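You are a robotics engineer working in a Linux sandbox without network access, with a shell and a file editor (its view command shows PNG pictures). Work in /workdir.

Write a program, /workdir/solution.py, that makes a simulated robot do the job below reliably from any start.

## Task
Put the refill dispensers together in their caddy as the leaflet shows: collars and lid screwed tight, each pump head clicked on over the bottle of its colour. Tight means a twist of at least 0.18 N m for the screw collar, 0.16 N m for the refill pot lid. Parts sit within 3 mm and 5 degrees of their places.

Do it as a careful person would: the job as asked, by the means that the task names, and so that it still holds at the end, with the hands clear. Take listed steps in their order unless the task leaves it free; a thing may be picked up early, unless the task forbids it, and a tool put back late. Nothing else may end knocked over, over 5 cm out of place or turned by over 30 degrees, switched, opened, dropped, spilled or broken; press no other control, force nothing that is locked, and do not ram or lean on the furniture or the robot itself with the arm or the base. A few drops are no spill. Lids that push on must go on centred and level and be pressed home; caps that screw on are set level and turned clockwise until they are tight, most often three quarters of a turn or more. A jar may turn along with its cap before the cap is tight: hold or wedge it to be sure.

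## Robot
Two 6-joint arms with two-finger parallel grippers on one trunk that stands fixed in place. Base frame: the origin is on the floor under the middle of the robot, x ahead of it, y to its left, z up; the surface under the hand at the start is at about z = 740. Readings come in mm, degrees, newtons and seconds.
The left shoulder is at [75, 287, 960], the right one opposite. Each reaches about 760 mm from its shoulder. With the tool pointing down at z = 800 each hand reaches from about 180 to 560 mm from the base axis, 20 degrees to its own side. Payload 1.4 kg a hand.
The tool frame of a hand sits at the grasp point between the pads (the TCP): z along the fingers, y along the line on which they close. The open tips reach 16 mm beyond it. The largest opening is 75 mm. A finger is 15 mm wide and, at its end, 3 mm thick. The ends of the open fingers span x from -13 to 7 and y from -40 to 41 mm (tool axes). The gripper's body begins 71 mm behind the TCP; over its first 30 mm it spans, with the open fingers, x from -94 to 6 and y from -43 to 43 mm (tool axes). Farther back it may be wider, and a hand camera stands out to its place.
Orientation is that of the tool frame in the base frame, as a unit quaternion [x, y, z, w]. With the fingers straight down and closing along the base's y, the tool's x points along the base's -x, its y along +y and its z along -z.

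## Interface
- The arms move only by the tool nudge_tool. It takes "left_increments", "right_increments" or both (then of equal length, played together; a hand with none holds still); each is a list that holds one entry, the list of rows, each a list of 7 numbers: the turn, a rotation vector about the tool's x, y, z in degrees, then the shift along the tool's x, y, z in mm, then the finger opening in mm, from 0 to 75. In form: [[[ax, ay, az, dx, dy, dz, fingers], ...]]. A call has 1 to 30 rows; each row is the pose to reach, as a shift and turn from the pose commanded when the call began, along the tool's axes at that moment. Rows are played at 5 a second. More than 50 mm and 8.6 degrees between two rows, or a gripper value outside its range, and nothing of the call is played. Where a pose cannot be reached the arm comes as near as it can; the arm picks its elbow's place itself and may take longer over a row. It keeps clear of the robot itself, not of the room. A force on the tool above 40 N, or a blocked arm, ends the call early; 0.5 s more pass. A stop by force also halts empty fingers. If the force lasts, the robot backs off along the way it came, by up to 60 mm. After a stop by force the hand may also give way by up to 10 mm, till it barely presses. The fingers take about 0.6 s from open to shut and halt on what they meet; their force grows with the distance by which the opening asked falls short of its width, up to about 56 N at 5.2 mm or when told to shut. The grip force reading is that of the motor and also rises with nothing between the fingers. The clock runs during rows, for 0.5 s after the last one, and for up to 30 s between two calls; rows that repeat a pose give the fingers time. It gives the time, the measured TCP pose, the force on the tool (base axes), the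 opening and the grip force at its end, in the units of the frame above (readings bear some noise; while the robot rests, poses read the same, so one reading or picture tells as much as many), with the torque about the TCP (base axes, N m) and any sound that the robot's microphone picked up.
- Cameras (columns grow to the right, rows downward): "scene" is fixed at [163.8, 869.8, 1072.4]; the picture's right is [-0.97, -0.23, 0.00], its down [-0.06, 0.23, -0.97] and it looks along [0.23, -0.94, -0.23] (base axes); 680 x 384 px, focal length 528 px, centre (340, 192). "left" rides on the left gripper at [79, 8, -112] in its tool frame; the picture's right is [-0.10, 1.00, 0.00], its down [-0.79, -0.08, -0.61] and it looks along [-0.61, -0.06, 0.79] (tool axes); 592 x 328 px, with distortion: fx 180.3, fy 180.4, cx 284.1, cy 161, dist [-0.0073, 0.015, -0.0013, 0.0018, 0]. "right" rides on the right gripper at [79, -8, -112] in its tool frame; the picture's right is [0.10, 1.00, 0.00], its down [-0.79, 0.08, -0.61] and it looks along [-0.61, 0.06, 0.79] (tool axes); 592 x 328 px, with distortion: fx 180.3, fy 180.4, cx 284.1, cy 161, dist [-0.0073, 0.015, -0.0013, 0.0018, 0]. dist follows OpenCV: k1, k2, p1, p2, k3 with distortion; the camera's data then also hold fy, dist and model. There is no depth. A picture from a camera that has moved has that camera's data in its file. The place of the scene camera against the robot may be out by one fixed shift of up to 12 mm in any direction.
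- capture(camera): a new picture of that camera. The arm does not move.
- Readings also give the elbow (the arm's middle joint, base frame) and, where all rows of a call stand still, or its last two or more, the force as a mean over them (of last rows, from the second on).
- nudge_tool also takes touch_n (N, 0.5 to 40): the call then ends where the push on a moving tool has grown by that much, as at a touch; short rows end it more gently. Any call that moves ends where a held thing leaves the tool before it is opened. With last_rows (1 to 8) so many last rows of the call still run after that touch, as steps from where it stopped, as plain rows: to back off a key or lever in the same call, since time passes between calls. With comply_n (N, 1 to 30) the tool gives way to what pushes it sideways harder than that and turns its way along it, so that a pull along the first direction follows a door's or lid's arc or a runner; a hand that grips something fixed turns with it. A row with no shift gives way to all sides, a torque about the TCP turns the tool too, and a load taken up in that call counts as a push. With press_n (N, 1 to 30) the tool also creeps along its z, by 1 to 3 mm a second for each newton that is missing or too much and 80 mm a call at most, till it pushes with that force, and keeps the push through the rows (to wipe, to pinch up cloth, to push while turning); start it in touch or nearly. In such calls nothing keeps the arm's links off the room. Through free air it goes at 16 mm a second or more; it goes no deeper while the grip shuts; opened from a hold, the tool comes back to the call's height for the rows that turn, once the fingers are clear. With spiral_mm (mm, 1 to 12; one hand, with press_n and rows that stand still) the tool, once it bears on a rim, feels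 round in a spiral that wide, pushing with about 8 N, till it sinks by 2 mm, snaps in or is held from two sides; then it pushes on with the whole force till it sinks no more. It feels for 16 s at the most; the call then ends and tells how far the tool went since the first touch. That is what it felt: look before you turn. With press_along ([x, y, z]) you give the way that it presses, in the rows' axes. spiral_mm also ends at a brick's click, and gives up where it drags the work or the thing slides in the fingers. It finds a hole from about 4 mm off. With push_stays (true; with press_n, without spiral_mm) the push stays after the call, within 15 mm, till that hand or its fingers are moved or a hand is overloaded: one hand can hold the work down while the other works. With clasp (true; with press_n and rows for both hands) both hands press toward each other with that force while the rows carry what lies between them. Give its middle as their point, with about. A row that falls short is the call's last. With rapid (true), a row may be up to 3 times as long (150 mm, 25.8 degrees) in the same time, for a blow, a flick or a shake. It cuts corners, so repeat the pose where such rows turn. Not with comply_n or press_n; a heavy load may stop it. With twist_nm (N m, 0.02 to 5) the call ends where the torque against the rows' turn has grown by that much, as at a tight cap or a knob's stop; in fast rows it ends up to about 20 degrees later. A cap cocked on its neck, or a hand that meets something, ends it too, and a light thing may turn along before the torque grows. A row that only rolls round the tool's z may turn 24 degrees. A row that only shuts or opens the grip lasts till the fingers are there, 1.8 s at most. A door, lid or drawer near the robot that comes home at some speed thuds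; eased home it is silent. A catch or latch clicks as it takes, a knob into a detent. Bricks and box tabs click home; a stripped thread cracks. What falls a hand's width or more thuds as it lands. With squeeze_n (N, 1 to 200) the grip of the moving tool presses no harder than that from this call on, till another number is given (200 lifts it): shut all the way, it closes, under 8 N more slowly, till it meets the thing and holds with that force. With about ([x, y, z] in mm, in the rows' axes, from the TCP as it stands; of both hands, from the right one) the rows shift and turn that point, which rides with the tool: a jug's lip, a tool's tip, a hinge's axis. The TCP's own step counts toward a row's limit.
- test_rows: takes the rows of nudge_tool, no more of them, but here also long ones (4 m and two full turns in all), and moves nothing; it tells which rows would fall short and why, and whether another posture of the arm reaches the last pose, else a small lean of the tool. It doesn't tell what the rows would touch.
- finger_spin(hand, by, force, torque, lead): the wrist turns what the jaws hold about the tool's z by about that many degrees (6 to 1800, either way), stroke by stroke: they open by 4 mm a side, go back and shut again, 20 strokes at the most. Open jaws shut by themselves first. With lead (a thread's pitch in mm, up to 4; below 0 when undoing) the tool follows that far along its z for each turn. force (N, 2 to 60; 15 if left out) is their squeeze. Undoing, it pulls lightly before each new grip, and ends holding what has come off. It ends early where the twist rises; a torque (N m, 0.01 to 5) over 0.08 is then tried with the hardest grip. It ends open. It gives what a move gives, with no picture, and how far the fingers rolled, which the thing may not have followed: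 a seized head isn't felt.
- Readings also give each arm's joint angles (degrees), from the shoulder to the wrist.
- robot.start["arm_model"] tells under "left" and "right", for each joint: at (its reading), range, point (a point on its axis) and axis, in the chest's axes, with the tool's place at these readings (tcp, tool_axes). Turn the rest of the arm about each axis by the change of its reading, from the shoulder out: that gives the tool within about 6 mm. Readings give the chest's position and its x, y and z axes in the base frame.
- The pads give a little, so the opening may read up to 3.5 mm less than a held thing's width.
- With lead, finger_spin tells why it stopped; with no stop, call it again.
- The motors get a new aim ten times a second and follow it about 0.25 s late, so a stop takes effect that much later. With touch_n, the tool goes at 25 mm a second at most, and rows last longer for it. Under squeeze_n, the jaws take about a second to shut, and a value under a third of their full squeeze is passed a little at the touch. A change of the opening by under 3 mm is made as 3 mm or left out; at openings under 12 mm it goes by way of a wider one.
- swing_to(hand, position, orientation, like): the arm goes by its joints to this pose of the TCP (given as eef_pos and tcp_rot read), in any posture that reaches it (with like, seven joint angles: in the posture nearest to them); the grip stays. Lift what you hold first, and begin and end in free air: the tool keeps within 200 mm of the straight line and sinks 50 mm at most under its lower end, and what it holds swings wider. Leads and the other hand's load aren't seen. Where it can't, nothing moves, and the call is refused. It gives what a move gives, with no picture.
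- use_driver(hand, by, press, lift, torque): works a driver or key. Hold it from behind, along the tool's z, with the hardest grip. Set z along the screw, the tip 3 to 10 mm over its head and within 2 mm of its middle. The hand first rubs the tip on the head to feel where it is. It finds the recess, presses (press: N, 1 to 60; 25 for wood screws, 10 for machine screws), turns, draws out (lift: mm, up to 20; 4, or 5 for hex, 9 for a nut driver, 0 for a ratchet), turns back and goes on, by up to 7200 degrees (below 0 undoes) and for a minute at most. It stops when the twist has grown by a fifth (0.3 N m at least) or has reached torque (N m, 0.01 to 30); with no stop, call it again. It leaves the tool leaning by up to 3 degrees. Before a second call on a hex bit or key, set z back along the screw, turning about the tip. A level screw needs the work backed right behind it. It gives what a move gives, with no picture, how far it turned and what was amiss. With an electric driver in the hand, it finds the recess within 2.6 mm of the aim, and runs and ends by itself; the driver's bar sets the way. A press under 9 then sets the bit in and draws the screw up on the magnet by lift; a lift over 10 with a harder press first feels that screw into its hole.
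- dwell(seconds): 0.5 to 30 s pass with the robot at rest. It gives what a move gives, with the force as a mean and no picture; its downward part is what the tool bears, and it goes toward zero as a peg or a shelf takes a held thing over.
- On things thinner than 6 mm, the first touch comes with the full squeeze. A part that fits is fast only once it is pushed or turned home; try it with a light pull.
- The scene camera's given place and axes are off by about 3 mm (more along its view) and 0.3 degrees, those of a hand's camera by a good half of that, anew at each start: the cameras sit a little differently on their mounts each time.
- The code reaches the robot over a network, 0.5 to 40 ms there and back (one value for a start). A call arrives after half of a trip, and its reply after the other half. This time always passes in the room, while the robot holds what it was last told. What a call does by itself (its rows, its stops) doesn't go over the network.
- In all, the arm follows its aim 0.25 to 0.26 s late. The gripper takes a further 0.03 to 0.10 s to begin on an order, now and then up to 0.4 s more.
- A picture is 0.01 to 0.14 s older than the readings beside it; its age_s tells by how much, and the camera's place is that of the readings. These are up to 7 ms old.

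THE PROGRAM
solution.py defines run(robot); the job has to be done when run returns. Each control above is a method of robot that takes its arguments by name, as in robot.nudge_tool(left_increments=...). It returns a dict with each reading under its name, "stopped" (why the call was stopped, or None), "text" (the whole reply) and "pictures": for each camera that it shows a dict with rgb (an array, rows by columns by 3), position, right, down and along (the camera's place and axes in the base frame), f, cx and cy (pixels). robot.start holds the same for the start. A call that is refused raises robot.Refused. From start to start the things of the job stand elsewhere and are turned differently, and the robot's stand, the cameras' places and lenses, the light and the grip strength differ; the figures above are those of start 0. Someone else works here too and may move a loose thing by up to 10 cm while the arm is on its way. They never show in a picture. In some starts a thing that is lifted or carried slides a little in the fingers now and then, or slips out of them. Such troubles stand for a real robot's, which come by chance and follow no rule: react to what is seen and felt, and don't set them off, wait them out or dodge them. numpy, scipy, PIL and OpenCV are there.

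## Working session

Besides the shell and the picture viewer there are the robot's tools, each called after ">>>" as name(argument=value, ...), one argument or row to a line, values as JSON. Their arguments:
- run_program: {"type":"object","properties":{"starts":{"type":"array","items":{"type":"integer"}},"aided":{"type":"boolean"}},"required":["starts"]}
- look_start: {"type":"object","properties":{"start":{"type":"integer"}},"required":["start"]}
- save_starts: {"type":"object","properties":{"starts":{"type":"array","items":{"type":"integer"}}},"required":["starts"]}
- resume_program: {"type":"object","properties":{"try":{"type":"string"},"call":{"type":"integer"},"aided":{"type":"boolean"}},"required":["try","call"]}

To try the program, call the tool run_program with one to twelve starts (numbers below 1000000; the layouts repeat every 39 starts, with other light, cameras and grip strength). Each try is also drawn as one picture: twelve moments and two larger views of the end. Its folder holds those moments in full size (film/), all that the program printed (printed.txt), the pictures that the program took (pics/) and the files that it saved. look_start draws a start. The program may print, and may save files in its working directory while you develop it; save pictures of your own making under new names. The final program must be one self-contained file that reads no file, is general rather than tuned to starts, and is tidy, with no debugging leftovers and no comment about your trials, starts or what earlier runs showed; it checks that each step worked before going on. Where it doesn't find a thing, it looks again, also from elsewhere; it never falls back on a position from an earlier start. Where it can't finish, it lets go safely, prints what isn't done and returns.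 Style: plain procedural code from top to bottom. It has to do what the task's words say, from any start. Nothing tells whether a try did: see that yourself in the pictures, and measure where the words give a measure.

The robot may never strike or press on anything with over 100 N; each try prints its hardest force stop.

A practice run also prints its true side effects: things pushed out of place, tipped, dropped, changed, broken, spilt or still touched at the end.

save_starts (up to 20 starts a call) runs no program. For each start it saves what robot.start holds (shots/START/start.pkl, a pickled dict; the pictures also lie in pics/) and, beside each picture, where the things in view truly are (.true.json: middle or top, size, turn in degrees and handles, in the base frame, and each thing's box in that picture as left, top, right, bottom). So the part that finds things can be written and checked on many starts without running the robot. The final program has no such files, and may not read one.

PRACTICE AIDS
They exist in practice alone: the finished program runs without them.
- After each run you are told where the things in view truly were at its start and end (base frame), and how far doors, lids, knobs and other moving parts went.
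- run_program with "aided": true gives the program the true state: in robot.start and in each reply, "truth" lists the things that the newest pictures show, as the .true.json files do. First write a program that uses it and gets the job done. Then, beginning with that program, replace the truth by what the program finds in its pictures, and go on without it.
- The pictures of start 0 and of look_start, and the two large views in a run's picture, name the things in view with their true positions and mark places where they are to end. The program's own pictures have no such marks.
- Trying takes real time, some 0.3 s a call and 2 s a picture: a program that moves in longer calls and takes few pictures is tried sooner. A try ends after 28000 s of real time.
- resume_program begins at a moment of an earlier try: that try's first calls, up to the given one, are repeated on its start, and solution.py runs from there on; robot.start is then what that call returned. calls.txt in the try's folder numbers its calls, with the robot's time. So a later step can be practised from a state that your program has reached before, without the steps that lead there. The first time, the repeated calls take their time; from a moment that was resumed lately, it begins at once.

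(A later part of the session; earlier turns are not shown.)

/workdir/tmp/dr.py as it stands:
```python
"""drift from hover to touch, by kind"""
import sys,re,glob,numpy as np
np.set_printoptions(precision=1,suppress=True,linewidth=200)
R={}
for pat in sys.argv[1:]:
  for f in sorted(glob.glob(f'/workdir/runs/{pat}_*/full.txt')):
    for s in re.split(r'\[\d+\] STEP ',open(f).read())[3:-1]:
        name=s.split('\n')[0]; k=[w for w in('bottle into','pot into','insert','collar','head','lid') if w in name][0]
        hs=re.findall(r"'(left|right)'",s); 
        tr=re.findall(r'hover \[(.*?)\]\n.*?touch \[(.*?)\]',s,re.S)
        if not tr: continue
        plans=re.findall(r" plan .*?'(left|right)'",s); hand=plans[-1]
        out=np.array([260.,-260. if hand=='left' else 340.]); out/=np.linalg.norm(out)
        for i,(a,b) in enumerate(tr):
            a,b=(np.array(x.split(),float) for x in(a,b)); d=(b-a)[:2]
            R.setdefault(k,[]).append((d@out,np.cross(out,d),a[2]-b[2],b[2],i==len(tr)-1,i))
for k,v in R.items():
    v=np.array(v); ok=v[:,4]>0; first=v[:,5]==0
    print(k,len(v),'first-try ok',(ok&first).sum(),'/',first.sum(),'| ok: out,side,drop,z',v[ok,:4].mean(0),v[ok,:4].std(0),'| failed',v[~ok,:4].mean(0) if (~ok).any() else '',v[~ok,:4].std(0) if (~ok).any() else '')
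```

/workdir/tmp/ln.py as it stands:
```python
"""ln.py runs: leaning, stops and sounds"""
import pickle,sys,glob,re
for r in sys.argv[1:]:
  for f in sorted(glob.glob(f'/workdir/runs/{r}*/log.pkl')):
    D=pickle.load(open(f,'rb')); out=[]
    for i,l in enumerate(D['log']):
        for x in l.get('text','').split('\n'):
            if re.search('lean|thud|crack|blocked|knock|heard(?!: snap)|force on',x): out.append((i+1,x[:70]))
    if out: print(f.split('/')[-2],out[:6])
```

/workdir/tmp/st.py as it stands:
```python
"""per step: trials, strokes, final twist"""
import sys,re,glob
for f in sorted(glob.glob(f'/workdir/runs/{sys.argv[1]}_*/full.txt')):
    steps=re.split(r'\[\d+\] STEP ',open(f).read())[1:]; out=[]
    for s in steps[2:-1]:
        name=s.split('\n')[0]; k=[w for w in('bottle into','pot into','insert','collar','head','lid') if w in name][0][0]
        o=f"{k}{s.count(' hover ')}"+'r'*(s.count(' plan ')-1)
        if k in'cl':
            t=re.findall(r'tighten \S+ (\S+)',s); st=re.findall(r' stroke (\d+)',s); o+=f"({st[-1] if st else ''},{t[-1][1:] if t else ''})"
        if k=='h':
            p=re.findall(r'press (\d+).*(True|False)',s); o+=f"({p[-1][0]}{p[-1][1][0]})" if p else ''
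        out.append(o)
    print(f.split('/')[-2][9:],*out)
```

>>> run_program(
  starts=[89,28,68,96,58,32,33,34,35,36,37,38],
  aided=true,
)

```text
start 89: the program ran to its end; ended at 1481 s after 785 calls; force stops 0; side effects: none; picture: runs/039_start89/film.png
truly, at the start (base frame, mm): bottle caddy middle [396.0, 42.0, 755.0], turned -155.0 degrees; cleanser dispenser middle [537.0, 224.0, 787.0], turned -15.0 degrees; pump insert middle [480.0, -135.0, 812.0], turned -90.0 degrees; toner dispenser middle [460.0, 415.0, 795.0], turned -90.0 degrees; pump insert middle [480.0, -205.0, 812.0], turned -90.0 degrees; lotion dispenser middle [564.0, 366.0, 787.0], turned -177.0 degrees; pump insert middle [480.0, -275.0, 812.0], turned -90.0 degrees; refill pot middle [370.0, 390.0, 776.0], turned -90.0 degrees; screw collar middle [410.0, -135.0, 756.0], turned -90.0 degrees; screw collar middle [410.0, -205.0, 756.0], turned -90.0 degrees; pump head middle [342.0, -219.0, 757.0], turned -70.0 degrees; screw collar middle [352.0, -299.0, 756.0], turned 137.0 degrees; pump head middle [294.0, -211.0, 749.0], turned -173.0 degrees; refill pot lid middle [438.0, 304.0, 756.0], turned 111.0 degrees; bottle board middle [415.0, 350.0, 745.0], turned -90.0 degrees; pump board middle [415.0, -205.0, 789.0], turned -90.0 degrees
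truly, at the end (base frame, mm): bottle caddy middle [323.0, 53.0, 755.0], turned 89.0 degrees; cleanser dispenser middle [321.0, -40.0, 795.0], turned -2.0 degrees; pump insert middle [321.0, -40.0, 816.0], turned -100.0 degrees; toner dispenser middle [323.0, 22.0, 795.0], turned 178.0 degrees; pump insert middle [322.0, 22.0, 816.0], turned -95.0 degrees; lotion dispenser middle [324.0, 84.0, 795.0], turned 87.0 degrees; pump insert middle [324.0, 85.0, 816.0], turned -63.0 degrees; refill pot middle [325.0, 146.0, 776.0], turned 177.0 degrees; screw collar middle [323.0, 22.0, 838.0], turned 130.0 degrees; pump head middle [330.0, -40.0, 871.0], turned 88.0 degrees; screw collar middle [324.0, 84.0, 838.0], turned -65.0 degrees; pump head middle [331.0, 22.0, 871.0], turned 89.0 degrees; screw collar middle [321.0, -40.0, 838.0], turned -160.0 degrees; pump head middle [333.0, 84.0, 871.0], turned 90.0 degrees; refill pot lid middle [325.0, 146.0, 801.0], turned -35.0 degrees; bottle board middle [415.0, 350.0, 745.0], turned -90.0 degrees
[785] All done.

start 28: the program ran to its end; ended at 1590 s after 826 calls; force stops 0; side effects: none; picture: runs/039_start28/film.png
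truly, at the start (base frame, mm): bottle caddy middle [453.0, 1.0, 755.0], turned -156.0 degrees; cleanser dispenser middle [510.0, 235.0, 795.0], turned -90.0 degrees; pump insert middle [530.0, -185.0, 812.0], turned -90.0 degrees; toner dispenser middle [510.0, 365.0, 795.0], turned -90.0 degrees; pump insert middle [530.0, -255.0, 812.0], turned -90.0 degrees; lotion dispenser middle [607.0, 175.0, 787.0], turned 176.0 degrees; pump insert middle [530.0, -325.0, 812.0], turned -90.0 degrees; refill pot middle [420.0, 340.0, 776.0], turned -90.0 degrees; screw collar middle [485.0, -160.0, 756.0], turned 40.0 degrees; pump head middle [390.0, -313.0, 757.0], turned 138.0 degrees; screw collar middle [472.0, -229.0, 756.0], turned 95.0 degrees; pump head middle [626.0, -219.0, 749.0], turned 162.0 degrees; screw collar middle [621.0, -329.0, 748.0], turned -139.0 degrees; pump head middle [559.0, -122.0, 749.0], turned -167.0 degrees; refill pot lid middle [403.0, 225.0, 756.0], turned 127.0 degrees; bottle board middle [465.0, 300.0, 745.0], turned -90.0 degrees
truly, at the end (base frame, mm): bottle caddy middle [314.0, 17.0, 755.0], turned 88.0 degrees; cleanser dispenser middle [310.0, -76.0, 795.0], turned -92.0 degrees; pump insert middle [311.0, -76.0, 816.0], turned -86.0 degrees; toner dispenser middle [312.0, -14.0, 795.0], turned 178.0 degrees; pump insert middle [312.0, -14.0, 816.0], turned -95.0 degrees; lotion dispenser middle [315.0, 48.0, 795.0], turned 89.0 degrees; pump insert middle [315.0, 48.0, 816.0], turned -74.0 degrees; refill pot middle [317.0, 110.0, 776.0], turned 178.0 degrees; screw collar middle [312.0, -14.0, 838.0], turned 40.0 degrees; pump head middle [319.0, -77.0, 871.0], turned 86.0 degrees; screw collar middle [310.0, -76.0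, 838.0], turned 130.0 degrees; pump head middle [321.0, -14.0, 871.0], turned 90.0 degrees; screw collar middle [315.0, 48.0, 838.0], turned -139.0 degrees; pump head middle [323.0, 47.0, 871.0], turned 88.0 degrees; refill pot lid middle [317.0, 110.0, 802.0], turned 74.0 degrees; bottle board middle [465.0, 300.0, 745.0], turned -90.0 degrees
[405] a collar on the blue bottle: it is not where it was
[826] All done.

start 68: the program ran to its end; ended at 1507 s after 782 calls; force stops 0; side effects: none; picture: runs/039_start68/film.png
truly, at the start (base frame, mm): bottle caddy middle [351.0, -33.0, 755.0], turned -132.0 degrees; cleanser dispenser middle [510.0, 247.0, 787.0], turned 38.0 degrees; pump insert middle [430.0, -235.0, 812.0], turned -90.0 degrees; toner dispenser middle [410.0, 315.0, 795.0], turned -90.0 degrees; pump insert middle [430.0, -305.0, 812.0], turned -90.0 degrees; lotion dispenser middle [380.0, 243.0, 795.0], turned -170.0 degrees; pump insert middle [430.0, -375.0, 812.0], turned -90.0 degrees; refill pot middle [320.0, 290.0, 776.0], turned -90.0 degrees; screw collar middle [296.0, -221.0, 756.0], turned 101.0 degrees; pump head middle [519.0, -321.0, 749.0], turned 175.0 degrees; screw collar middle [522.0, -390.0, 748.0], turned -4.0 degrees; pump head middle [349.0, -384.0, 757.0], turned -112.0 degrees; screw collar middle [337.0, -291.0, 756.0], turned -119.0 degrees; pump head middle [238.0, -363.0, 749.0], turned -73.0 degrees; refill pot lid middle [307.0, 192.0, 756.0], turned -17.0 degrees; bottle board middle [365.0, 250.0, 745.0], turned -90.0 degrees
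truly, at the end (base frame, mm): bottle caddy middle [307.0, -27.0, 755.0], turned 87.0 degrees; cleanser dispenser middle [303.0, -120.0, 795.0], turned -3.0 degrees; pump insert middle [303.0, -121.0, 816.0], turned -76.0 degrees; toner dispenser middle [306.0, -58.0, 795.0], turned 176.0 degrees; pump insert middle [305.0, -59.0, 816.0], turned -77.0 degrees; lotion dispenser middle [309.0, 4.0, 795.0], turned 87.0 degrees; pump insert middle [309.0, 3.0, 816.0], turned -64.0 degrees; refill pot middle [312.0, 66.0, 776.0], turned 176.0 degrees; screw collar middle [303.0, -120.0, 838.0], turned 144.0 degrees; pump head middle [311.0, -121.0, 871.0], turned 86.0 degrees; screw collar middle [309.0, 4.0, 838.0], turned -39.0 degrees; pump head middle [314.0, -59.0, 871.0], turned 87.0 degrees; screw collar middle [306.0, -58.0, 838.0], turned 140.0 degrees; pump head middle [318.0, 3.0, 871.0], turned 88.0 degrees; refill pot lid middle [312.0, 66.0, 801.0], turned -141.0 degrees; pump board middle [365.0, -305.0, 789.0], turned -90.0 degrees
[89] the gold pot into its pocket: it is not where it was
[782] All done.

start 96: the program ran to its end; ended at 1427 s after 729 calls; force stops 0; side effects: none; picture: runs/039_start96/film.png
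truly, at the start (base frame, mm): bottle caddy middle [458.0, 9.0, 755.0], turned -26.0 degrees; cleanser dispenser middle [474.0, 212.0, 795.0], turned 41.0 degrees; pump insert middle [529.0, -212.0, 812.0], turned -90.0 degrees; toner dispenser middle [527.0, 295.0, 796.0], turned 35.0 degrees; pump insert middle [530.0, -282.0, 812.0], turned -90.0 degrees; lotion dispenser middle [595.0, 287.0, 787.0], turned -129.0 degrees; pump insert middle [530.0, -352.0, 812.0], turned -90.0 degrees; refill pot middle [594.0, 161.0, 768.0], turned -125.0 degrees; screw collar middle [477.0, -189.0, 756.0], turned 31.0 degrees; pump head middle [395.0, -299.0, 757.0], turned -105.0 degrees; screw collar middle [619.0, -308.0, 748.0], turned 45.0 degrees; pump head middle [377.0, -346.0, 757.0], turned -104.0 degrees; screw collar middle [447.0, -344.0, 756.0], turned 13.0 degrees; pump head middle [518.0, -423.0, 749.0], turned 150.0 degrees; refill pot lid middle [388.0, 254.0, 756.0], turned 79.0 degrees; pump board middle [465.0, -282.0, 789.0], turned -90.0 degrees
truly, at the end (base frame, mm): bottle caddy middle [332.0, -9.0, 755.0], turned 80.0 degrees; cleanser dispenser middle [315.0, -101.0, 795.0], turned 79.0 degrees; pump insert middle [314.0, -101.0, 816.0], turned -93.0 degrees; toner dispenser middle [326.0, -40.0, 795.0], turned -10.0 degrees; pump insert middle [325.0, -40.0, 816.0], turned -88.0 degrees; lotion dispenser middle [337.0, 21.0, 795.0], turned 169.0 degrees; pump insert middle [337.0, 20.0, 816.0], turned -86.0 degrees; refill pot middle [348.0, 82.0, 776.0], turned -12.0 degrees; screw collar middle [326.0, -40.0, 838.0], turned -116.0 degrees; pump head middle [322.0, -103.0, 871.0], turned 80.0 degrees; screw collar middle [337.0, 21.0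, 838.0], turned -6.0 degrees; pump head middle [334.0, -41.0, 871.0], turned 79.0 degrees; screw collar middle [315.0, -101.0, 838.0], turned 94.0 degrees; pump head middle [345.0, 19.0, 871.0], turned 80.0 degrees; refill pot lid middle [348.0, 82.0, 801.0], turned -50.0 degrees; pump board middle [465.0, -282.0, 789.0], turned -90.0 degrees
[729] All done.

start 58: the program ran to its end; ended at 1447 s after 780 calls; force stops 0; side effects: none; picture: runs/039_start58/film.png
truly, at the start (base frame, mm): bottle caddy middle [447.0, 84.0, 755.0], turned -3.0 degrees; cleanser dispenser middle [510.0, 285.0, 795.0], turned -90.0 degrees; pump insert middle [519.0, -139.0, 812.0], turned -87.0 degrees; toner dispenser middle [510.0, 415.0, 795.0], turned -90.0 degrees; pump insert middle [523.0, -209.0, 812.0], turned -87.0 degrees; lotion dispenser middle [510.0, 350.0, 795.0], turned -90.0 degrees; pump insert middle [526.0, -279.0, 812.0], turned -87.0 degrees; refill pot middle [450.0, 294.0, 776.0], turned -79.0 degrees; screw collar middle [449.0, -142.0, 756.0], turned -87.0 degrees; pump head middle [396.0, -242.0, 757.0], turned -4.0 degrees; screw collar middle [448.0, -242.0, 756.0], turned -57.0 degrees; pump head middle [422.0, -312.0, 757.0], turned 47.0 degrees; screw collar middle [604.0, -246.0, 748.0], turned -162.0 degrees; pump head middle [490.0, -78.0, 749.0], turned -100.0 degrees; refill pot lid middle [621.0, 357.0, 748.0], turned -82.0 degrees; bottle board middle [465.0, 350.0, 745.0], turned -90.0 degrees
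truly, at the end (base frame, mm): bottle caddy middle [313.0, 48.0, 755.0], turned 90.0 degrees; cleanser dispenser middle [313.0, -45.0, 795.0], turned 0.0 degrees; pump insert middle [314.0, -45.0, 816.0], turned -83.0 degrees; toner dispenser middle [313.0, 17.0, 795.0], turned 89.0 degrees; pump insert middle [313.0, 17.0, 816.0], turned -89.0 degrees; lotion dispenser middle [313.0, 80.0, 795.0], turned -180.0 degrees; pump insert middle [314.0, 81.0, 816.0], turned -58.0 degrees; refill pot middle [313.0, 141.0, 776.0], turned -91.0 degrees; screw collar middle [313.0, 17.0, 838.0], turned 128.0 degrees; pump head middle [322.0, -45.0, 871.0], turned 91.0 degrees; screw collar middle [313.0, -45.0, 838.0], turned -148.0 degrees; pump head middle [321.0, 17.0, 871.0], turned 91.0 degrees; screw collar middle [313.0, 80.0, 838.0], turned -169.0 degrees; pump head middle [322.0, 81.0, 871.0], turned 90.0 degrees; refill pot lid middle [313.0, 141.0, 801.0], turned 19.0 degrees; bottle board middle [465.0, 350.0, 745.0], turned -90.0 degrees
[780] All done.

start 32: the program ran to its end; ended at 1336 s after 707 calls; force stops 0; side effects: none; picture: runs/039_start32/film.png
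truly, at the start (base frame, mm): bottle caddy middle [450.0, 34.0, 755.0], turned -90.0 degrees; cleanser dispenser middle [568.0, 331.0, 787.0], turned -168.0 degrees; pump insert middle [480.0, -185.0, 812.0], turned -90.0 degrees; toner dispenser middle [460.0, 365.0, 795.0], turned -90.0 degrees; pump insert middle [480.0, -255.0, 812.0], turned -90.0 degrees; lotion dispenser middle [460.0, 300.0, 795.0], turned -90.0 degrees; pump insert middle [480.0, -325.0, 812.0], turned -90.0 degrees; refill pot middle [343.0, 338.0, 776.0], turned -74.0 degrees; screw collar middle [351.0, -189.0, 756.0], turned 105.0 degrees; pump head middle [338.0, -266.0, 757.0], turned 173.0 degrees; screw collar middle [427.0, -277.0, 756.0], turned 177.0 degrees; pump head middle [577.0, -339.0, 749.0], turned 17.0 degrees; screw collar middle [564.0, -221.0, 748.0], turned 179.0 degrees; pump head middle [335.0, -136.0, 749.0], turned 12.0 degrees; refill pot lid middle [402.0, 221.0, 756.0], turned -179.0 degrees; bottle board middle [415.0, 300.0, 745.0], turned -90.0 degrees
truly, at the end (base frame, mm): bottle caddy middle [333.0, 16.0, 755.0], turned 119.0 degrees; cleanser dispenser middle [377.0, -66.0, 795.0], turned -151.0 degrees; pump insert middle [378.0, -66.0, 816.0], turned -80.0 degrees; toner dispenser middle [348.0, -12.0, 795.0], turned 119.0 degrees; pump insert middle [348.0, -12.0, 816.0], turned -67.0 degrees; lotion dispenser middle [318.0, 43.0, 795.0], turned -152.0 degrees; pump insert middle [318.0, 43.0, 816.0], turned -74.0 degrees; refill pot middle [289.0, 97.0, 776.0], turned -63.0 degrees; screw collar middle [377.0, -66.0, 838.0], turned 103.0 degrees; pump head middle [385.0, -62.0, 871.0], turned 119.0 degrees; screw collar middle [348.0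, -12.0, 838.0], turned -168.0 degrees; pump head middle [355.0, -8.0, 871.0], turned 119.0 degrees; screw collar middle [318.0, 43.0, 838.0], turned -149.0 degrees; pump head middle [325.0, 47.0, 871.0], turned 120.0 degrees; refill pot lid middle [289.0, 97.0, 801.0], turned 113.0 degrees; bottle board middle [415.0, 300.0, 745.0], turned -90.0 degrees
[707] All done.

start 33: the program ran to its end; ended at 1467 s after 765 calls; force stops 0; side effects: none; picture: runs/039_start33/film.png
truly, at the start (base frame, mm): bottle caddy middle [462.0, -34.0, 755.0], turned -9.0 degrees; cleanser dispenser middle [529.0, 219.0, 795.0], turned 89.0 degrees; pump insert middle [517.0, -194.0, 812.0], turned -89.0 degrees; toner dispenser middle [482.0, 375.0, 795.0], turned 129.0 degrees; pump insert middle [518.0, -264.0, 812.0], turned -89.0 degrees; lotion dispenser middle [612.0, 322.0, 787.0], turned 142.0 degrees; pump insert middle [520.0, -334.0, 812.0], turned -89.0 degrees; refill pot middle [398.0, 260.0, 776.0], turned 30.0 degrees; screw collar middle [470.0, -169.0, 756.0], turned -62.0 degrees; pump head middle [620.0, -286.0, 749.0], turned -17.0 degrees; screw collar middle [404.0, -246.0, 756.0], turned 179.0 degrees; pump head middle [391.0, -311.0, 757.0], turned -5.0 degrees; screw collar middle [591.0, -212.0, 748.0], turned 153.0 degrees; pump head middle [398.0, -135.0, 749.0], turned 7.0 degrees; refill pot lid middle [592.0, 194.0, 748.0], turned -174.0 degrees; pump board middle [453.0, -265.0, 789.0], turned -89.0 degrees
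truly, at the end (base frame, mm): bottle caddy middle [337.0, 8.0, 755.0], turned 80.0 degrees; cleanser dispenser middle [322.0, -83.0, 795.0], turned 79.0 degrees; pump insert middle [322.0, -83.0, 816.0], turned -101.0 degrees; toner dispenser middle [332.0, -22.0, 795.0], turned -10.0 degrees; pump insert middle [332.0, -22.0, 816.0], turned -88.0 degrees; lotion dispenser middle [343.0, 38.0, 795.0], turned 80.0 degrees; pump insert middle [343.0, 38.0, 816.0], turned -70.0 degrees; refill pot middle [353.0, 100.0, 776.0], turned -12.0 degrees; screw collar middle [332.0, -22.0, 838.0], turned 136.0 degrees; pump head middle [330.0, -85.0, 871.0], turned 82.0 degrees; screw collar middle [322.0, -83.0, 838.0], turned 168.0 degrees; pump head middle [340.0, -23.0, 871.0], turned 82.0 degrees; screw collar middle [343.0, 38.0, 838.0], turned 138.0 degrees; pump head middle [352.0, 37.0, 871.0], turned 79.0 degrees; refill pot lid middle [353.0, 100.0, 801.0], turned -62.0 degrees; pump board middle [453.0, -265.0, 789.0], turned -89.0 degrees
[765] All done.

start 34: the program ran to its end; ended at 1427 s after 761 calls; force stops 0; side effects: none; picture: runs/039_start34/film.png
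truly, at the start (base frame, mm): bottle caddy middle [477.0, -67.0, 755.0], turned 159.0 degrees; cleanser dispenser middle [510.0, 185.0, 795.0], turned -90.0 degrees; pump insert middle [530.0, -235.0, 812.0], turned -90.0 degrees; toner dispenser middle [481.0, 323.0, 795.0], turned 86.0 degrees; pump insert middle [530.0, -305.0, 812.0], turned -90.0 degrees; lotion dispenser middle [620.0, 202.0, 787.0], turned -176.0 degrees; pump insert middle [530.0, -375.0, 812.0], turned -90.0 degrees; refill pot middle [481.0, 254.0, 776.0], turned -75.0 degrees; screw collar middle [460.0, -235.0, 756.0], turned -90.0 degrees; pump head middle [407.0, -328.0, 757.0], turned 110.0 degrees; screw collar middle [477.0, -316.0, 756.0], turned -75.0 degrees; pump head middle [586.0, -396.0, 749.0], turned -43.0 degrees; screw collar middle [425.0, -396.0, 756.0], turned 96.0 degrees; pump head middle [331.0, -286.0, 749.0], turned 168.0 degrees; refill pot lid middle [620.0, 291.0, 748.0], turned -156.0 degrees; pump board middle [465.0, -305.0, 789.0], turned -90.0 degrees
truly, at the end (base frame, mm): bottle caddy middle [313.0, -21.0, 755.0], turned 91.0 degrees; cleanser dispenser middle [314.0, -114.0, 795.0], turned -90.0 degrees; pump insert middle [314.0, -52.0, 816.0], turned -94.0 degrees; toner dispenser middle [314.0, -52.0, 795.0], turned 0.0 degrees; pump insert middle [313.0, 11.0, 816.0], turned -72.0 degrees; lotion dispenser middle [312.0, 10.0, 795.0], turned 92.0 degrees; pump insert middle [314.0, -113.0, 816.0], turned -76.0 degrees; refill pot middle [312.0, 72.0, 776.0], turned -1.0 degrees; screw collar middle [314.0, -52.0, 838.0], turned 150.0 degrees; pump head middle [323.0, -113.0, 871.0], turned 90.0 degrees; screw collar middle [312.0, 10.0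, 838.0], turned -20.0 degrees; pump head middle [322.0, -51.0, 871.0], turned 92.0 degrees; screw collar middle [314.0, -114.0, 838.0], turned 156.0 degrees; pump head middle [321.0, 11.0, 871.0], turned 92.0 degrees; refill pot lid middle [312.0, 72.0, 801.0], turned -55.0 degrees; pump board middle [465.0, -305.0, 789.0], turned -90.0 degrees
[662] the pink head on its bottle: its nozzle does not point to the front
[761] All done.

start 35: the program ran to its end; ended at 1464 s after 784 calls; force stops 0; side effects: none; picture: runs/039_start35/film.png
truly, at the start (base frame, mm): bottle caddy middle [453.0, 71.0, 755.0], turned 148.0 degrees; cleanser dispenser middle [480.0, 344.0, 795.0], turned -147.0 degrees; pump insert middle [530.0, -135.0, 812.0], turned -90.0 degrees; toner dispenser middle [514.0, 407.0, 795.0], turned -92.0 degrees; pump insert middle [530.0, -205.0, 812.0], turned -90.0 degrees; lotion dispenser middle [401.0, 334.0, 795.0], turned -74.0 degrees; pump insert middle [530.0, -275.0, 812.0], turned -90.0 degrees; refill pot middle [617.0, 349.0, 768.0], turned 129.0 degrees; screw collar middle [460.0, -135.0, 756.0], turned -90.0 degrees; pump head middle [483.0, -178.0, 757.0], turned -113.0 degrees; screw collar middle [610.0, -178.0, 748.0], turned -8.0 degrees; pump head middle [447.0, -283.0, 757.0], turned -12.0 degrees; screw collar middle [609.0, -311.0, 748.0], turned -1.0 degrees; pump head middle [388.0, -108.0, 757.0], turned 60.0 degrees; refill pot lid middle [412.0, 266.0, 756.0], turned -66.0 degrees; bottle board middle [466.0, 344.0, 745.0], turned -92.0 degrees
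truly, at the end (base frame, mm): bottle caddy middle [319.0, 17.0, 755.0], turned 78.0 degrees; cleanser dispenser middle [301.0, -74.0, 795.0], turned -102.0 degrees; pump insert middle [300.0, -75.0, 816.0], turned -84.0 degrees; toner dispenser middle [313.0, -13.0, 795.0], turned 168.0 degrees; pump insert middle [313.0, -14.0, 816.0], turned -97.0 degrees; lotion dispenser middle [325.0, 47.0, 795.0], turned 168.0 degrees; pump insert middle [326.0, 47.0, 816.0], turned -73.0 degrees; refill pot middle [338.0, 108.0, 776.0], turned 77.0 degrees; screw collar middle [301.0, -74.0, 838.0], turned 131.0 degrees; pump head middle [308.0, -77.0, 871.0], turned 78.0 degrees; screw collar middle [313.0, -13.0, 838.0], turned -11.0 degrees; pump head middle [321.0, -15.0, 871.0], turned 79.0 degrees; screw collar middle [325.0, 47.0, 838.0], turned -16.0 degrees; pump head middle [334.0, 45.0, 871.0], turned 79.0 degrees; refill pot lid middle [338.0, 108.0, 801.0], turned -145.0 degrees; bottle board middle [466.0, 344.0, 745.0], turned -92.0 degrees
[63] the caddy to a handy place: it is not where it was
[784] All done.

start 36: the program ran to its end; ended at 1471 s after 765 calls; force stops 0; side effects: none; picture: runs/039_start36/film.png
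truly, at the start (base frame, mm): bottle caddy middle [417.0, 77.0, 755.0], turned 153.0 degrees; cleanser dispenser middle [575.0, 297.0, 787.0], turned -159.0 degrees; pump insert middle [480.0, -185.0, 812.0], turned -90.0 degrees; toner dispenser middle [460.0, 365.0, 795.0], turned -90.0 degrees; pump insert middle [480.0, -255.0, 812.0], turned -90.0 degrees; lotion dispenser middle [460.0, 300.0, 795.0], turned -90.0 degrees; pump insert middle [480.0, -325.0, 812.0], turned -90.0 degrees; refill pot middle [349.0, 332.0, 776.0], turned -131.0 degrees; screw collar middle [429.0, -172.0, 756.0], turned -159.0 degrees; pump head middle [573.0, -275.0, 749.0], turned 62.0 degrees; screw collar middle [571.0, -339.0, 748.0], turned -166.0 degrees; pump head middle [419.0, -286.0, 757.0], turned -89.0 degrees; screw collar middle [334.0, -294.0, 756.0], turned -54.0 degrees; pump head middle [449.0, -376.0, 749.0], turned 115.0 degrees; refill pot lid middle [371.0, 221.0, 756.0], turned 148.0 degrees; bottle board middle [415.0, 300.0, 745.0], turned -90.0 degrees
truly, at the end (base frame, mm): bottle caddy middle [328.0, 26.0, 755.0], turned 102.0 degrees; cleanser dispenser middle [348.0, -65.0, 795.0], turned -168.0 degrees; pump insert middle [322.0, 56.0, 816.0], turned -84.0 degrees; toner dispenser middle [335.0, -4.0, 795.0], turned 102.0 degrees; pump insert middle [335.0, -5.0, 816.0], turned -78.0 degrees; lotion dispenser middle [321.0, 57.0, 795.0], turned -168.0 degrees; pump insert middle [348.0, -65.0, 816.0], turned -77.0 degrees; refill pot middle [308.0, 117.0, 776.0], turned -79.0 degrees; screw collar middle [335.0, -4.0, 838.0], turned 52.0 degrees; pump head middle [357.0, -63.0, 871.0], turned 102.0 degrees; screw collar middle [321.0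, 57.0, 838.0], turned 143.0 degrees; pump head middle [343.0, -3.0, 871.0], turned 103.0 degrees; screw collar middle [348.0, -65.0, 838.0], turned -62.0 degrees; pump head middle [330.0, 58.0, 871.0], turned 102.0 degrees; refill pot lid middle [308.0, 117.0, 801.0], turned 83.0 degrees; pump board middle [415.0, -255.0, 789.0], turned -90.0 degrees
[765] All done.

start 37: the program ran to its end; ended at 1436 s after 724 calls; force stops 0; side effects: none; picture: runs/039_start37/film.png
truly, at the start (base frame, mm): bottle caddy middle [358.0, -60.0, 755.0], turned -174.0 degrees; cleanser dispenser middle [526.0, 155.0, 787.0], turned 135.0 degrees; pump insert middle [430.0, -235.0, 812.0], turned -90.0 degrees; toner dispenser middle [370.0, 303.0, 795.0], turned 90.0 degrees; pump insert middle [430.0, -305.0, 812.0], turned -90.0 degrees; lotion dispenser middle [418.0, 240.0, 795.0], turned -90.0 degrees; pump insert middle [430.0, -375.0, 812.0], turned -90.0 degrees; refill pot middle [310.0, 278.0, 776.0], turned -72.0 degrees; screw collar middle [360.0, -235.0, 756.0], turned -90.0 degrees; pump head middle [284.0, -311.0, 757.0], turned -127.0 degrees; screw collar middle [365.0, -390.0, 756.0], turned 39.0 degrees; pump head middle [296.0, -375.0, 757.0], turned -90.0 degrees; screw collar middle [525.0, -405.0, 748.0], turned 128.0 degrees; pump head middle [296.0, -235.0, 757.0], turned -90.0 degrees; refill pot lid middle [307.0, 210.0, 756.0], turned 135.0 degrees; pump board middle [365.0, -305.0, 789.0], turned -90.0 degrees
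truly, at the end (base frame, mm): bottle caddy middle [322.0, -31.0, 755.0], turned 89.0 degrees; cleanser dispenser middle [320.0, -124.0, 795.0], turned 89.0 degrees; pump insert middle [321.0, -124.0, 816.0], turned -92.0 degrees; toner dispenser middle [321.0, -62.0, 795.0], turned -2.0 degrees; pump insert middle [322.0, -62.0, 816.0], turned -75.0 degrees; lotion dispenser middle [323.0, 0.0, 795.0], turned 178.0 degrees; pump insert middle [323.0, 0.0, 816.0], turned -73.0 degrees; refill pot middle [324.0, 62.0, 776.0], turned -93.0 degrees; screw collar middle [320.0, -124.0, 838.0], turned -20.0 degrees; pump head middle [329.0, -124.0, 871.0], turned 88.0 degrees; screw collar middle [321.0, -62.0, 838.0], turned 109.0 degrees; pump head middle [330.0, -62.0, 871.0], turned 88.0 degrees; screw collar middle [323.0, 0.0, 838.0], turned 117.0 degrees; pump head middle [331.0, 0.0, 871.0], turned 89.0 degrees; refill pot lid middle [324.0, 62.0, 801.0], turned 5.0 degrees; pump board middle [365.0, -305.0, 789.0], turned -90.0 degrees
[381] a collar on the blue bottle: it is not where it was
[724] All done.

start 38: the program ran to its end; ended at 1392 s after 737 calls; force stops 0; side effects: none; picture: runs/039_start38/film.png
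truly, at the start (base frame, mm): bottle caddy middle [396.0, 31.0, 755.0], turned 114.0 degrees; cleanser dispenser middle [441.0, 259.0, 795.0], turned 43.0 degrees; pump insert middle [468.0, -173.0, 812.0], turned -93.0 degrees; toner dispenser middle [464.0, 345.0, 795.0], turned 97.0 degrees; pump insert middle [465.0, -243.0, 812.0], turned -93.0 degrees; lotion dispenser middle [545.0, 190.0, 787.0], turned -165.0 degrees; pump insert middle [462.0, -313.0, 812.0], turned -93.0 degrees; refill pot middle [370.0, 340.0, 776.0], turned -90.0 degrees; screw collar middle [406.0, -148.0, 756.0], turned -134.0 degrees; pump head middle [560.0, -225.0, 749.0], turned -111.0 degrees; screw collar middle [356.0, -265.0, 756.0], turned -143.0 degrees; pump head middle [328.0, -307.0, 757.0], turned -93.0 degrees; screw collar middle [577.0, -293.0, 748.0], turned 167.0 degrees; pump head middle [351.0, -161.0, 757.0], turned -10.0 degrees; refill pot lid middle [370.0, 260.0, 756.0], turned -90.0 degrees; bottle board middle [415.0, 300.0, 745.0], turned -90.0 degrees
truly, at the end (base frame, mm): bottle caddy middle [318.0, 25.0, 755.0], turned 88.0 degrees; cleanser dispenser middle [315.0, -68.0, 795.0], turned 88.0 degrees; pump insert middle [319.0, 56.0, 816.0], turned -81.0 degrees; toner dispenser middle [317.0, -6.0, 795.0], turned -2.0 degrees; pump insert middle [317.0, -5.0, 816.0], turned -113.0 degrees; lotion dispenser middle [319.0, 56.0, 795.0], turned 88.0 degrees; pump insert middle [315.0, -67.0, 816.0], turned -71.0 degrees; refill pot middle [321.0, 118.0, 776.0], turned -92.0 degrees; screw collar middle [317.0, -6.0, 838.0], turned -90.0 degrees; pump head middle [324.0, -67.0, 871.0], turned 89.0 degrees; screw collar middle [315.0, -68.0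, 838.0], turned 126.0 degrees; pump head middle [326.0, -6.0, 871.0], turned 88.0 degrees; screw collar middle [319.0, 56.0, 838.0], turned 123.0 degrees; pump head middle [328.0, 56.0, 871.0], turned 88.0 degrees; refill pot lid middle [321.0, 118.0, 803.0], turned -83.0 degrees; bottle board middle [415.0, 300.0, 745.0], turned -90.0 degrees
[737] All done.
```

```bash
cd /workdir; export OMP_NUM_THREADS=1 OPENBLAS_NUM_THREADS=1; python3 tmp/st.py 039 | cut -c1-200; python3 tmp/dr.py 039 2>/dev/null; python3 tmp/ln.py 039; grep -A90 "STEP the lid" runs/039_start38/full.txt | grep -v "refit\|load" | sed 's/  */ /g' | cut -c1-150 | head -50
```

```text
28 p1 b1 b1 b2 i1 i1 i1 c1(734,.32) c2r(734,.34) c2(734,.29) h1(17T) h1r(17T) h1r(17T) l1(477,.39)
32 p1 b1 b1 b1 i1 i1 i1 c1(732,.29) c1(733,.3) c1(732,.35) h1(17T) h1(17T) h1(17T) l1(532,.37)
33 p1 b1 b1 b1 i1 i1 i1 c1(748,.35) c1(731,.29) c2(733,.34) h1r(17T) h1(17T) h1(17T) l2(538,.44)
34 p1 b1 b1 b1 i1 i1 i1 c1(732,.3) c1(732,.29) c1(732,.3) h1(17T) h1r(17T) h1(17T) l2(531,.31)
35 p1r b1 b1 b1 i1 i1 i1 c1(734,.34) c2(733,.29) c1(732,.32) h1r(17T) h1(17T) h1(17T) l1(539,.29)
36 p1 b1 b1 b1 i1 i1 i1 c1(733,.34) c1(730,.31) c1(732,.34) h1(17T) h1r(17T) h3r(17T) l1(530,.29)
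37 p1 b1 b1 b1 i1 i1 i1 c1(733,.3) c1rr(734,.3) c1(730,.31) h1(17T) h1(17T) h1(17T) l1(534,.3)
38 p1 b1 b1 b1 i1 i1 i1 c1(734,.34) c1(731,.29) c2(734,.33) h2(21T) h2(17T) h1(17T) l1(331,.38)
58 p1r b1 b1 b1 i1 i1 i1 c1(733,.29) c1(732,.3) c1(740,.35) h1(17T) h1(17T) h1r(17T) l1(540,.44)
68 p1rr b1 b1 b1 i1 i1 i1 c1(735,.32) c1(735,.31) c1(743,.31) h1(17T) h1r(17T) h2(17T) l1(530,.32)
89 p1 b1 b1 b1 i1 i1 i1 c1(734,.31) c1(731,.32) c1(731,.31) h1(17T) h1(17T) h1r(17T) l1(541,.44)
96 p1r b1 b1 b1 i1 i1 i1 c1(733,.33) c1(732,.32) c2(734,.36) h1(17T) h1(17T) h1(17T) l1(535,.37)
pot into 12 first-try ok 12 / 12 | ok: out,side,drop,z [-0.8 -0.1  7.7 17.4] [0.7 0.4 0.9 0.9] | failed  
bottle into 37 first-try ok 35 / 36 | ok: out,side,drop,z [-1.2  0.2  8.1 17. ] [0.7 0.6 1.9 1.9] | failed [-3.1 -0.5  7.1 18.4] [0. 0. 0. 0.]
insert 36 first-try ok 36 / 36 | ok: out,side,drop,z [-1.3  0.1  5.9 29. ] [0.8 0.4 0.8 0.6] | failed  
collar 42 first-try ok 30 / 36 | ok: out,side,drop,z [-0.7 -0.3  6.  92.1] [1.2 0.5 2.1 2.1] | failed [ 0.8 -0.3  3.1 95.1] [0.8 0.3 0.9 0.9]
head 41 first-try ok 32 / 36 | ok: out,side,drop,z [ -0.1  -0.1   4.2 121. ] [0.8 0.5 0.9 0.8] | failed [  0.2  -0.2   2.5 123.1] [0.3 0.2 1.6 1.7]
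lid 14 first-try ok 10 / 12 | ok: out,side,drop,z [-0.8  0.6  6.5 52.6] [0.9 0.6 0.9 1.1] | failed [ 0.5  0.1  4.5 54.8] [0.1 0.  0.1 0.4]
[650] STEP the lid on the pot
[654] find lid gold [(0.91, 0.88, [362.0, 264.0], 0), (0.44, 0.88, [363.0, 264.0], 180)]
[654] plan lid gold [361.53 263.98 756. ] 0 34 184 24 [((1.0), 'left', (330, (-7.5), 0), (300, (-7.5), 0), ([316. , 120.78, 798.43]), 0)]
[661] shut 42.9 [-0.32 1.68 0.17 0.03 0.1 -0.03]
[671] hover [ 0. -0.47 59.47 -0.11 -0.01 -0.15]
[673] touch [-0.15 0.41 53.43 0.24 0.1 -0.11]
[674] wiggle [ 0.9 0.61 50.44 0.39 -0.09 -0. ]
[678] seat True [ 0.31 -0.1 2.16 0.75 0.21 0. ]
[678] strokes right 8 -53 52
[687] stroke 104 False 0.06 [-1.67 -0.29 0.32] 42.9
[693] stroke 208 False 0.02 [-1.85 -0.3 -0.91] 42.5
[699] stroke 312 False 0.06 [-1.75 -0.29 -0.42] 42.5
[706] aim here [-0.28 0.12 -0.33 -0.03 0.02 -0.04] 42.9
[706] stroke 331 True -0.02 [-0.62 -1.4 -1.92] 42.9
[707] tighten 31.1 0.08 [0.21, -0.13, 0.12]
[708] tighten 28.7 0.16 [0.19, -0.18, 0.2]
[709] tighten 26.3 0.14 [0.14, -0.18, 0.18]
[710] tighten 24.1 0.1 [0.23, -0.2, 0.14]
[711] tighten 22.1 0.09 [0.18, -0.22, 0.13]
[712] tighten 19.9 0.11 [0.17, -0.23, 0.15]
[713] tighten 17.8 0.15 [0.06, -0.09, 0.19]
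[714] tighten 15.6 0.1 [0.01, -0.09, 0.14]
[715] tighten 13.3 0.12 [-0.03, -0.08, 0.16]
[716] tighten 11.0 0.09 [0.05, -0.17, 0.13]
[717] tighten 8.3 0.0 [0.09, -0.16, 0.04]
[718] tighten 5.4 0.08 [0.03, -0.04, 0.12]
[719] tighten 2.6 -0.02 [0.1, -0.19, 0.02]
[720] tighten -0.2 0.13 [-0.01, -0.02, 0.17]
[721] tighten -2.7 0.02 [0.04, -0.12, 0.06]
[722] tighten -5.6 0.05 [0.13, -0.1, 0.09]
[723] tighten -8.4 0.06 [-0.07, -0.13, 0.1]
[724] tighten -10.9 0.07 [-0.13, -0.11, 0.11]
[725] tighten -12.6 0.21 [-0.1, -0.1, 0.25]
[726] tighten -14.0 0.16 [-0.12, -0.08, 0.2]
[727] tighten -15.7 0.16 [-0.09, -0.12, 0.2]
[728] tighten -17.7 0.15 [0.11, -0.2, 0.19]
[729] tighten -19.1 0.23 [0.08, -0.19, 0.27]
[730] tighten -20.0 0.27 [-0.01, -0.08, 0.31]
[731] tighten -20.6 0.32 [-0.09, -0.14, 0.36]
[732] tighten -21.3 0.38 [-0.01, -0.16, 0.42]
[736] seat True [ 0.37 -0.25 1.43 0.06 0.21 0. ]
[736] == checkpoint 736 the hands clear 73
[736] STEP the hands clear
[737] All done.
```

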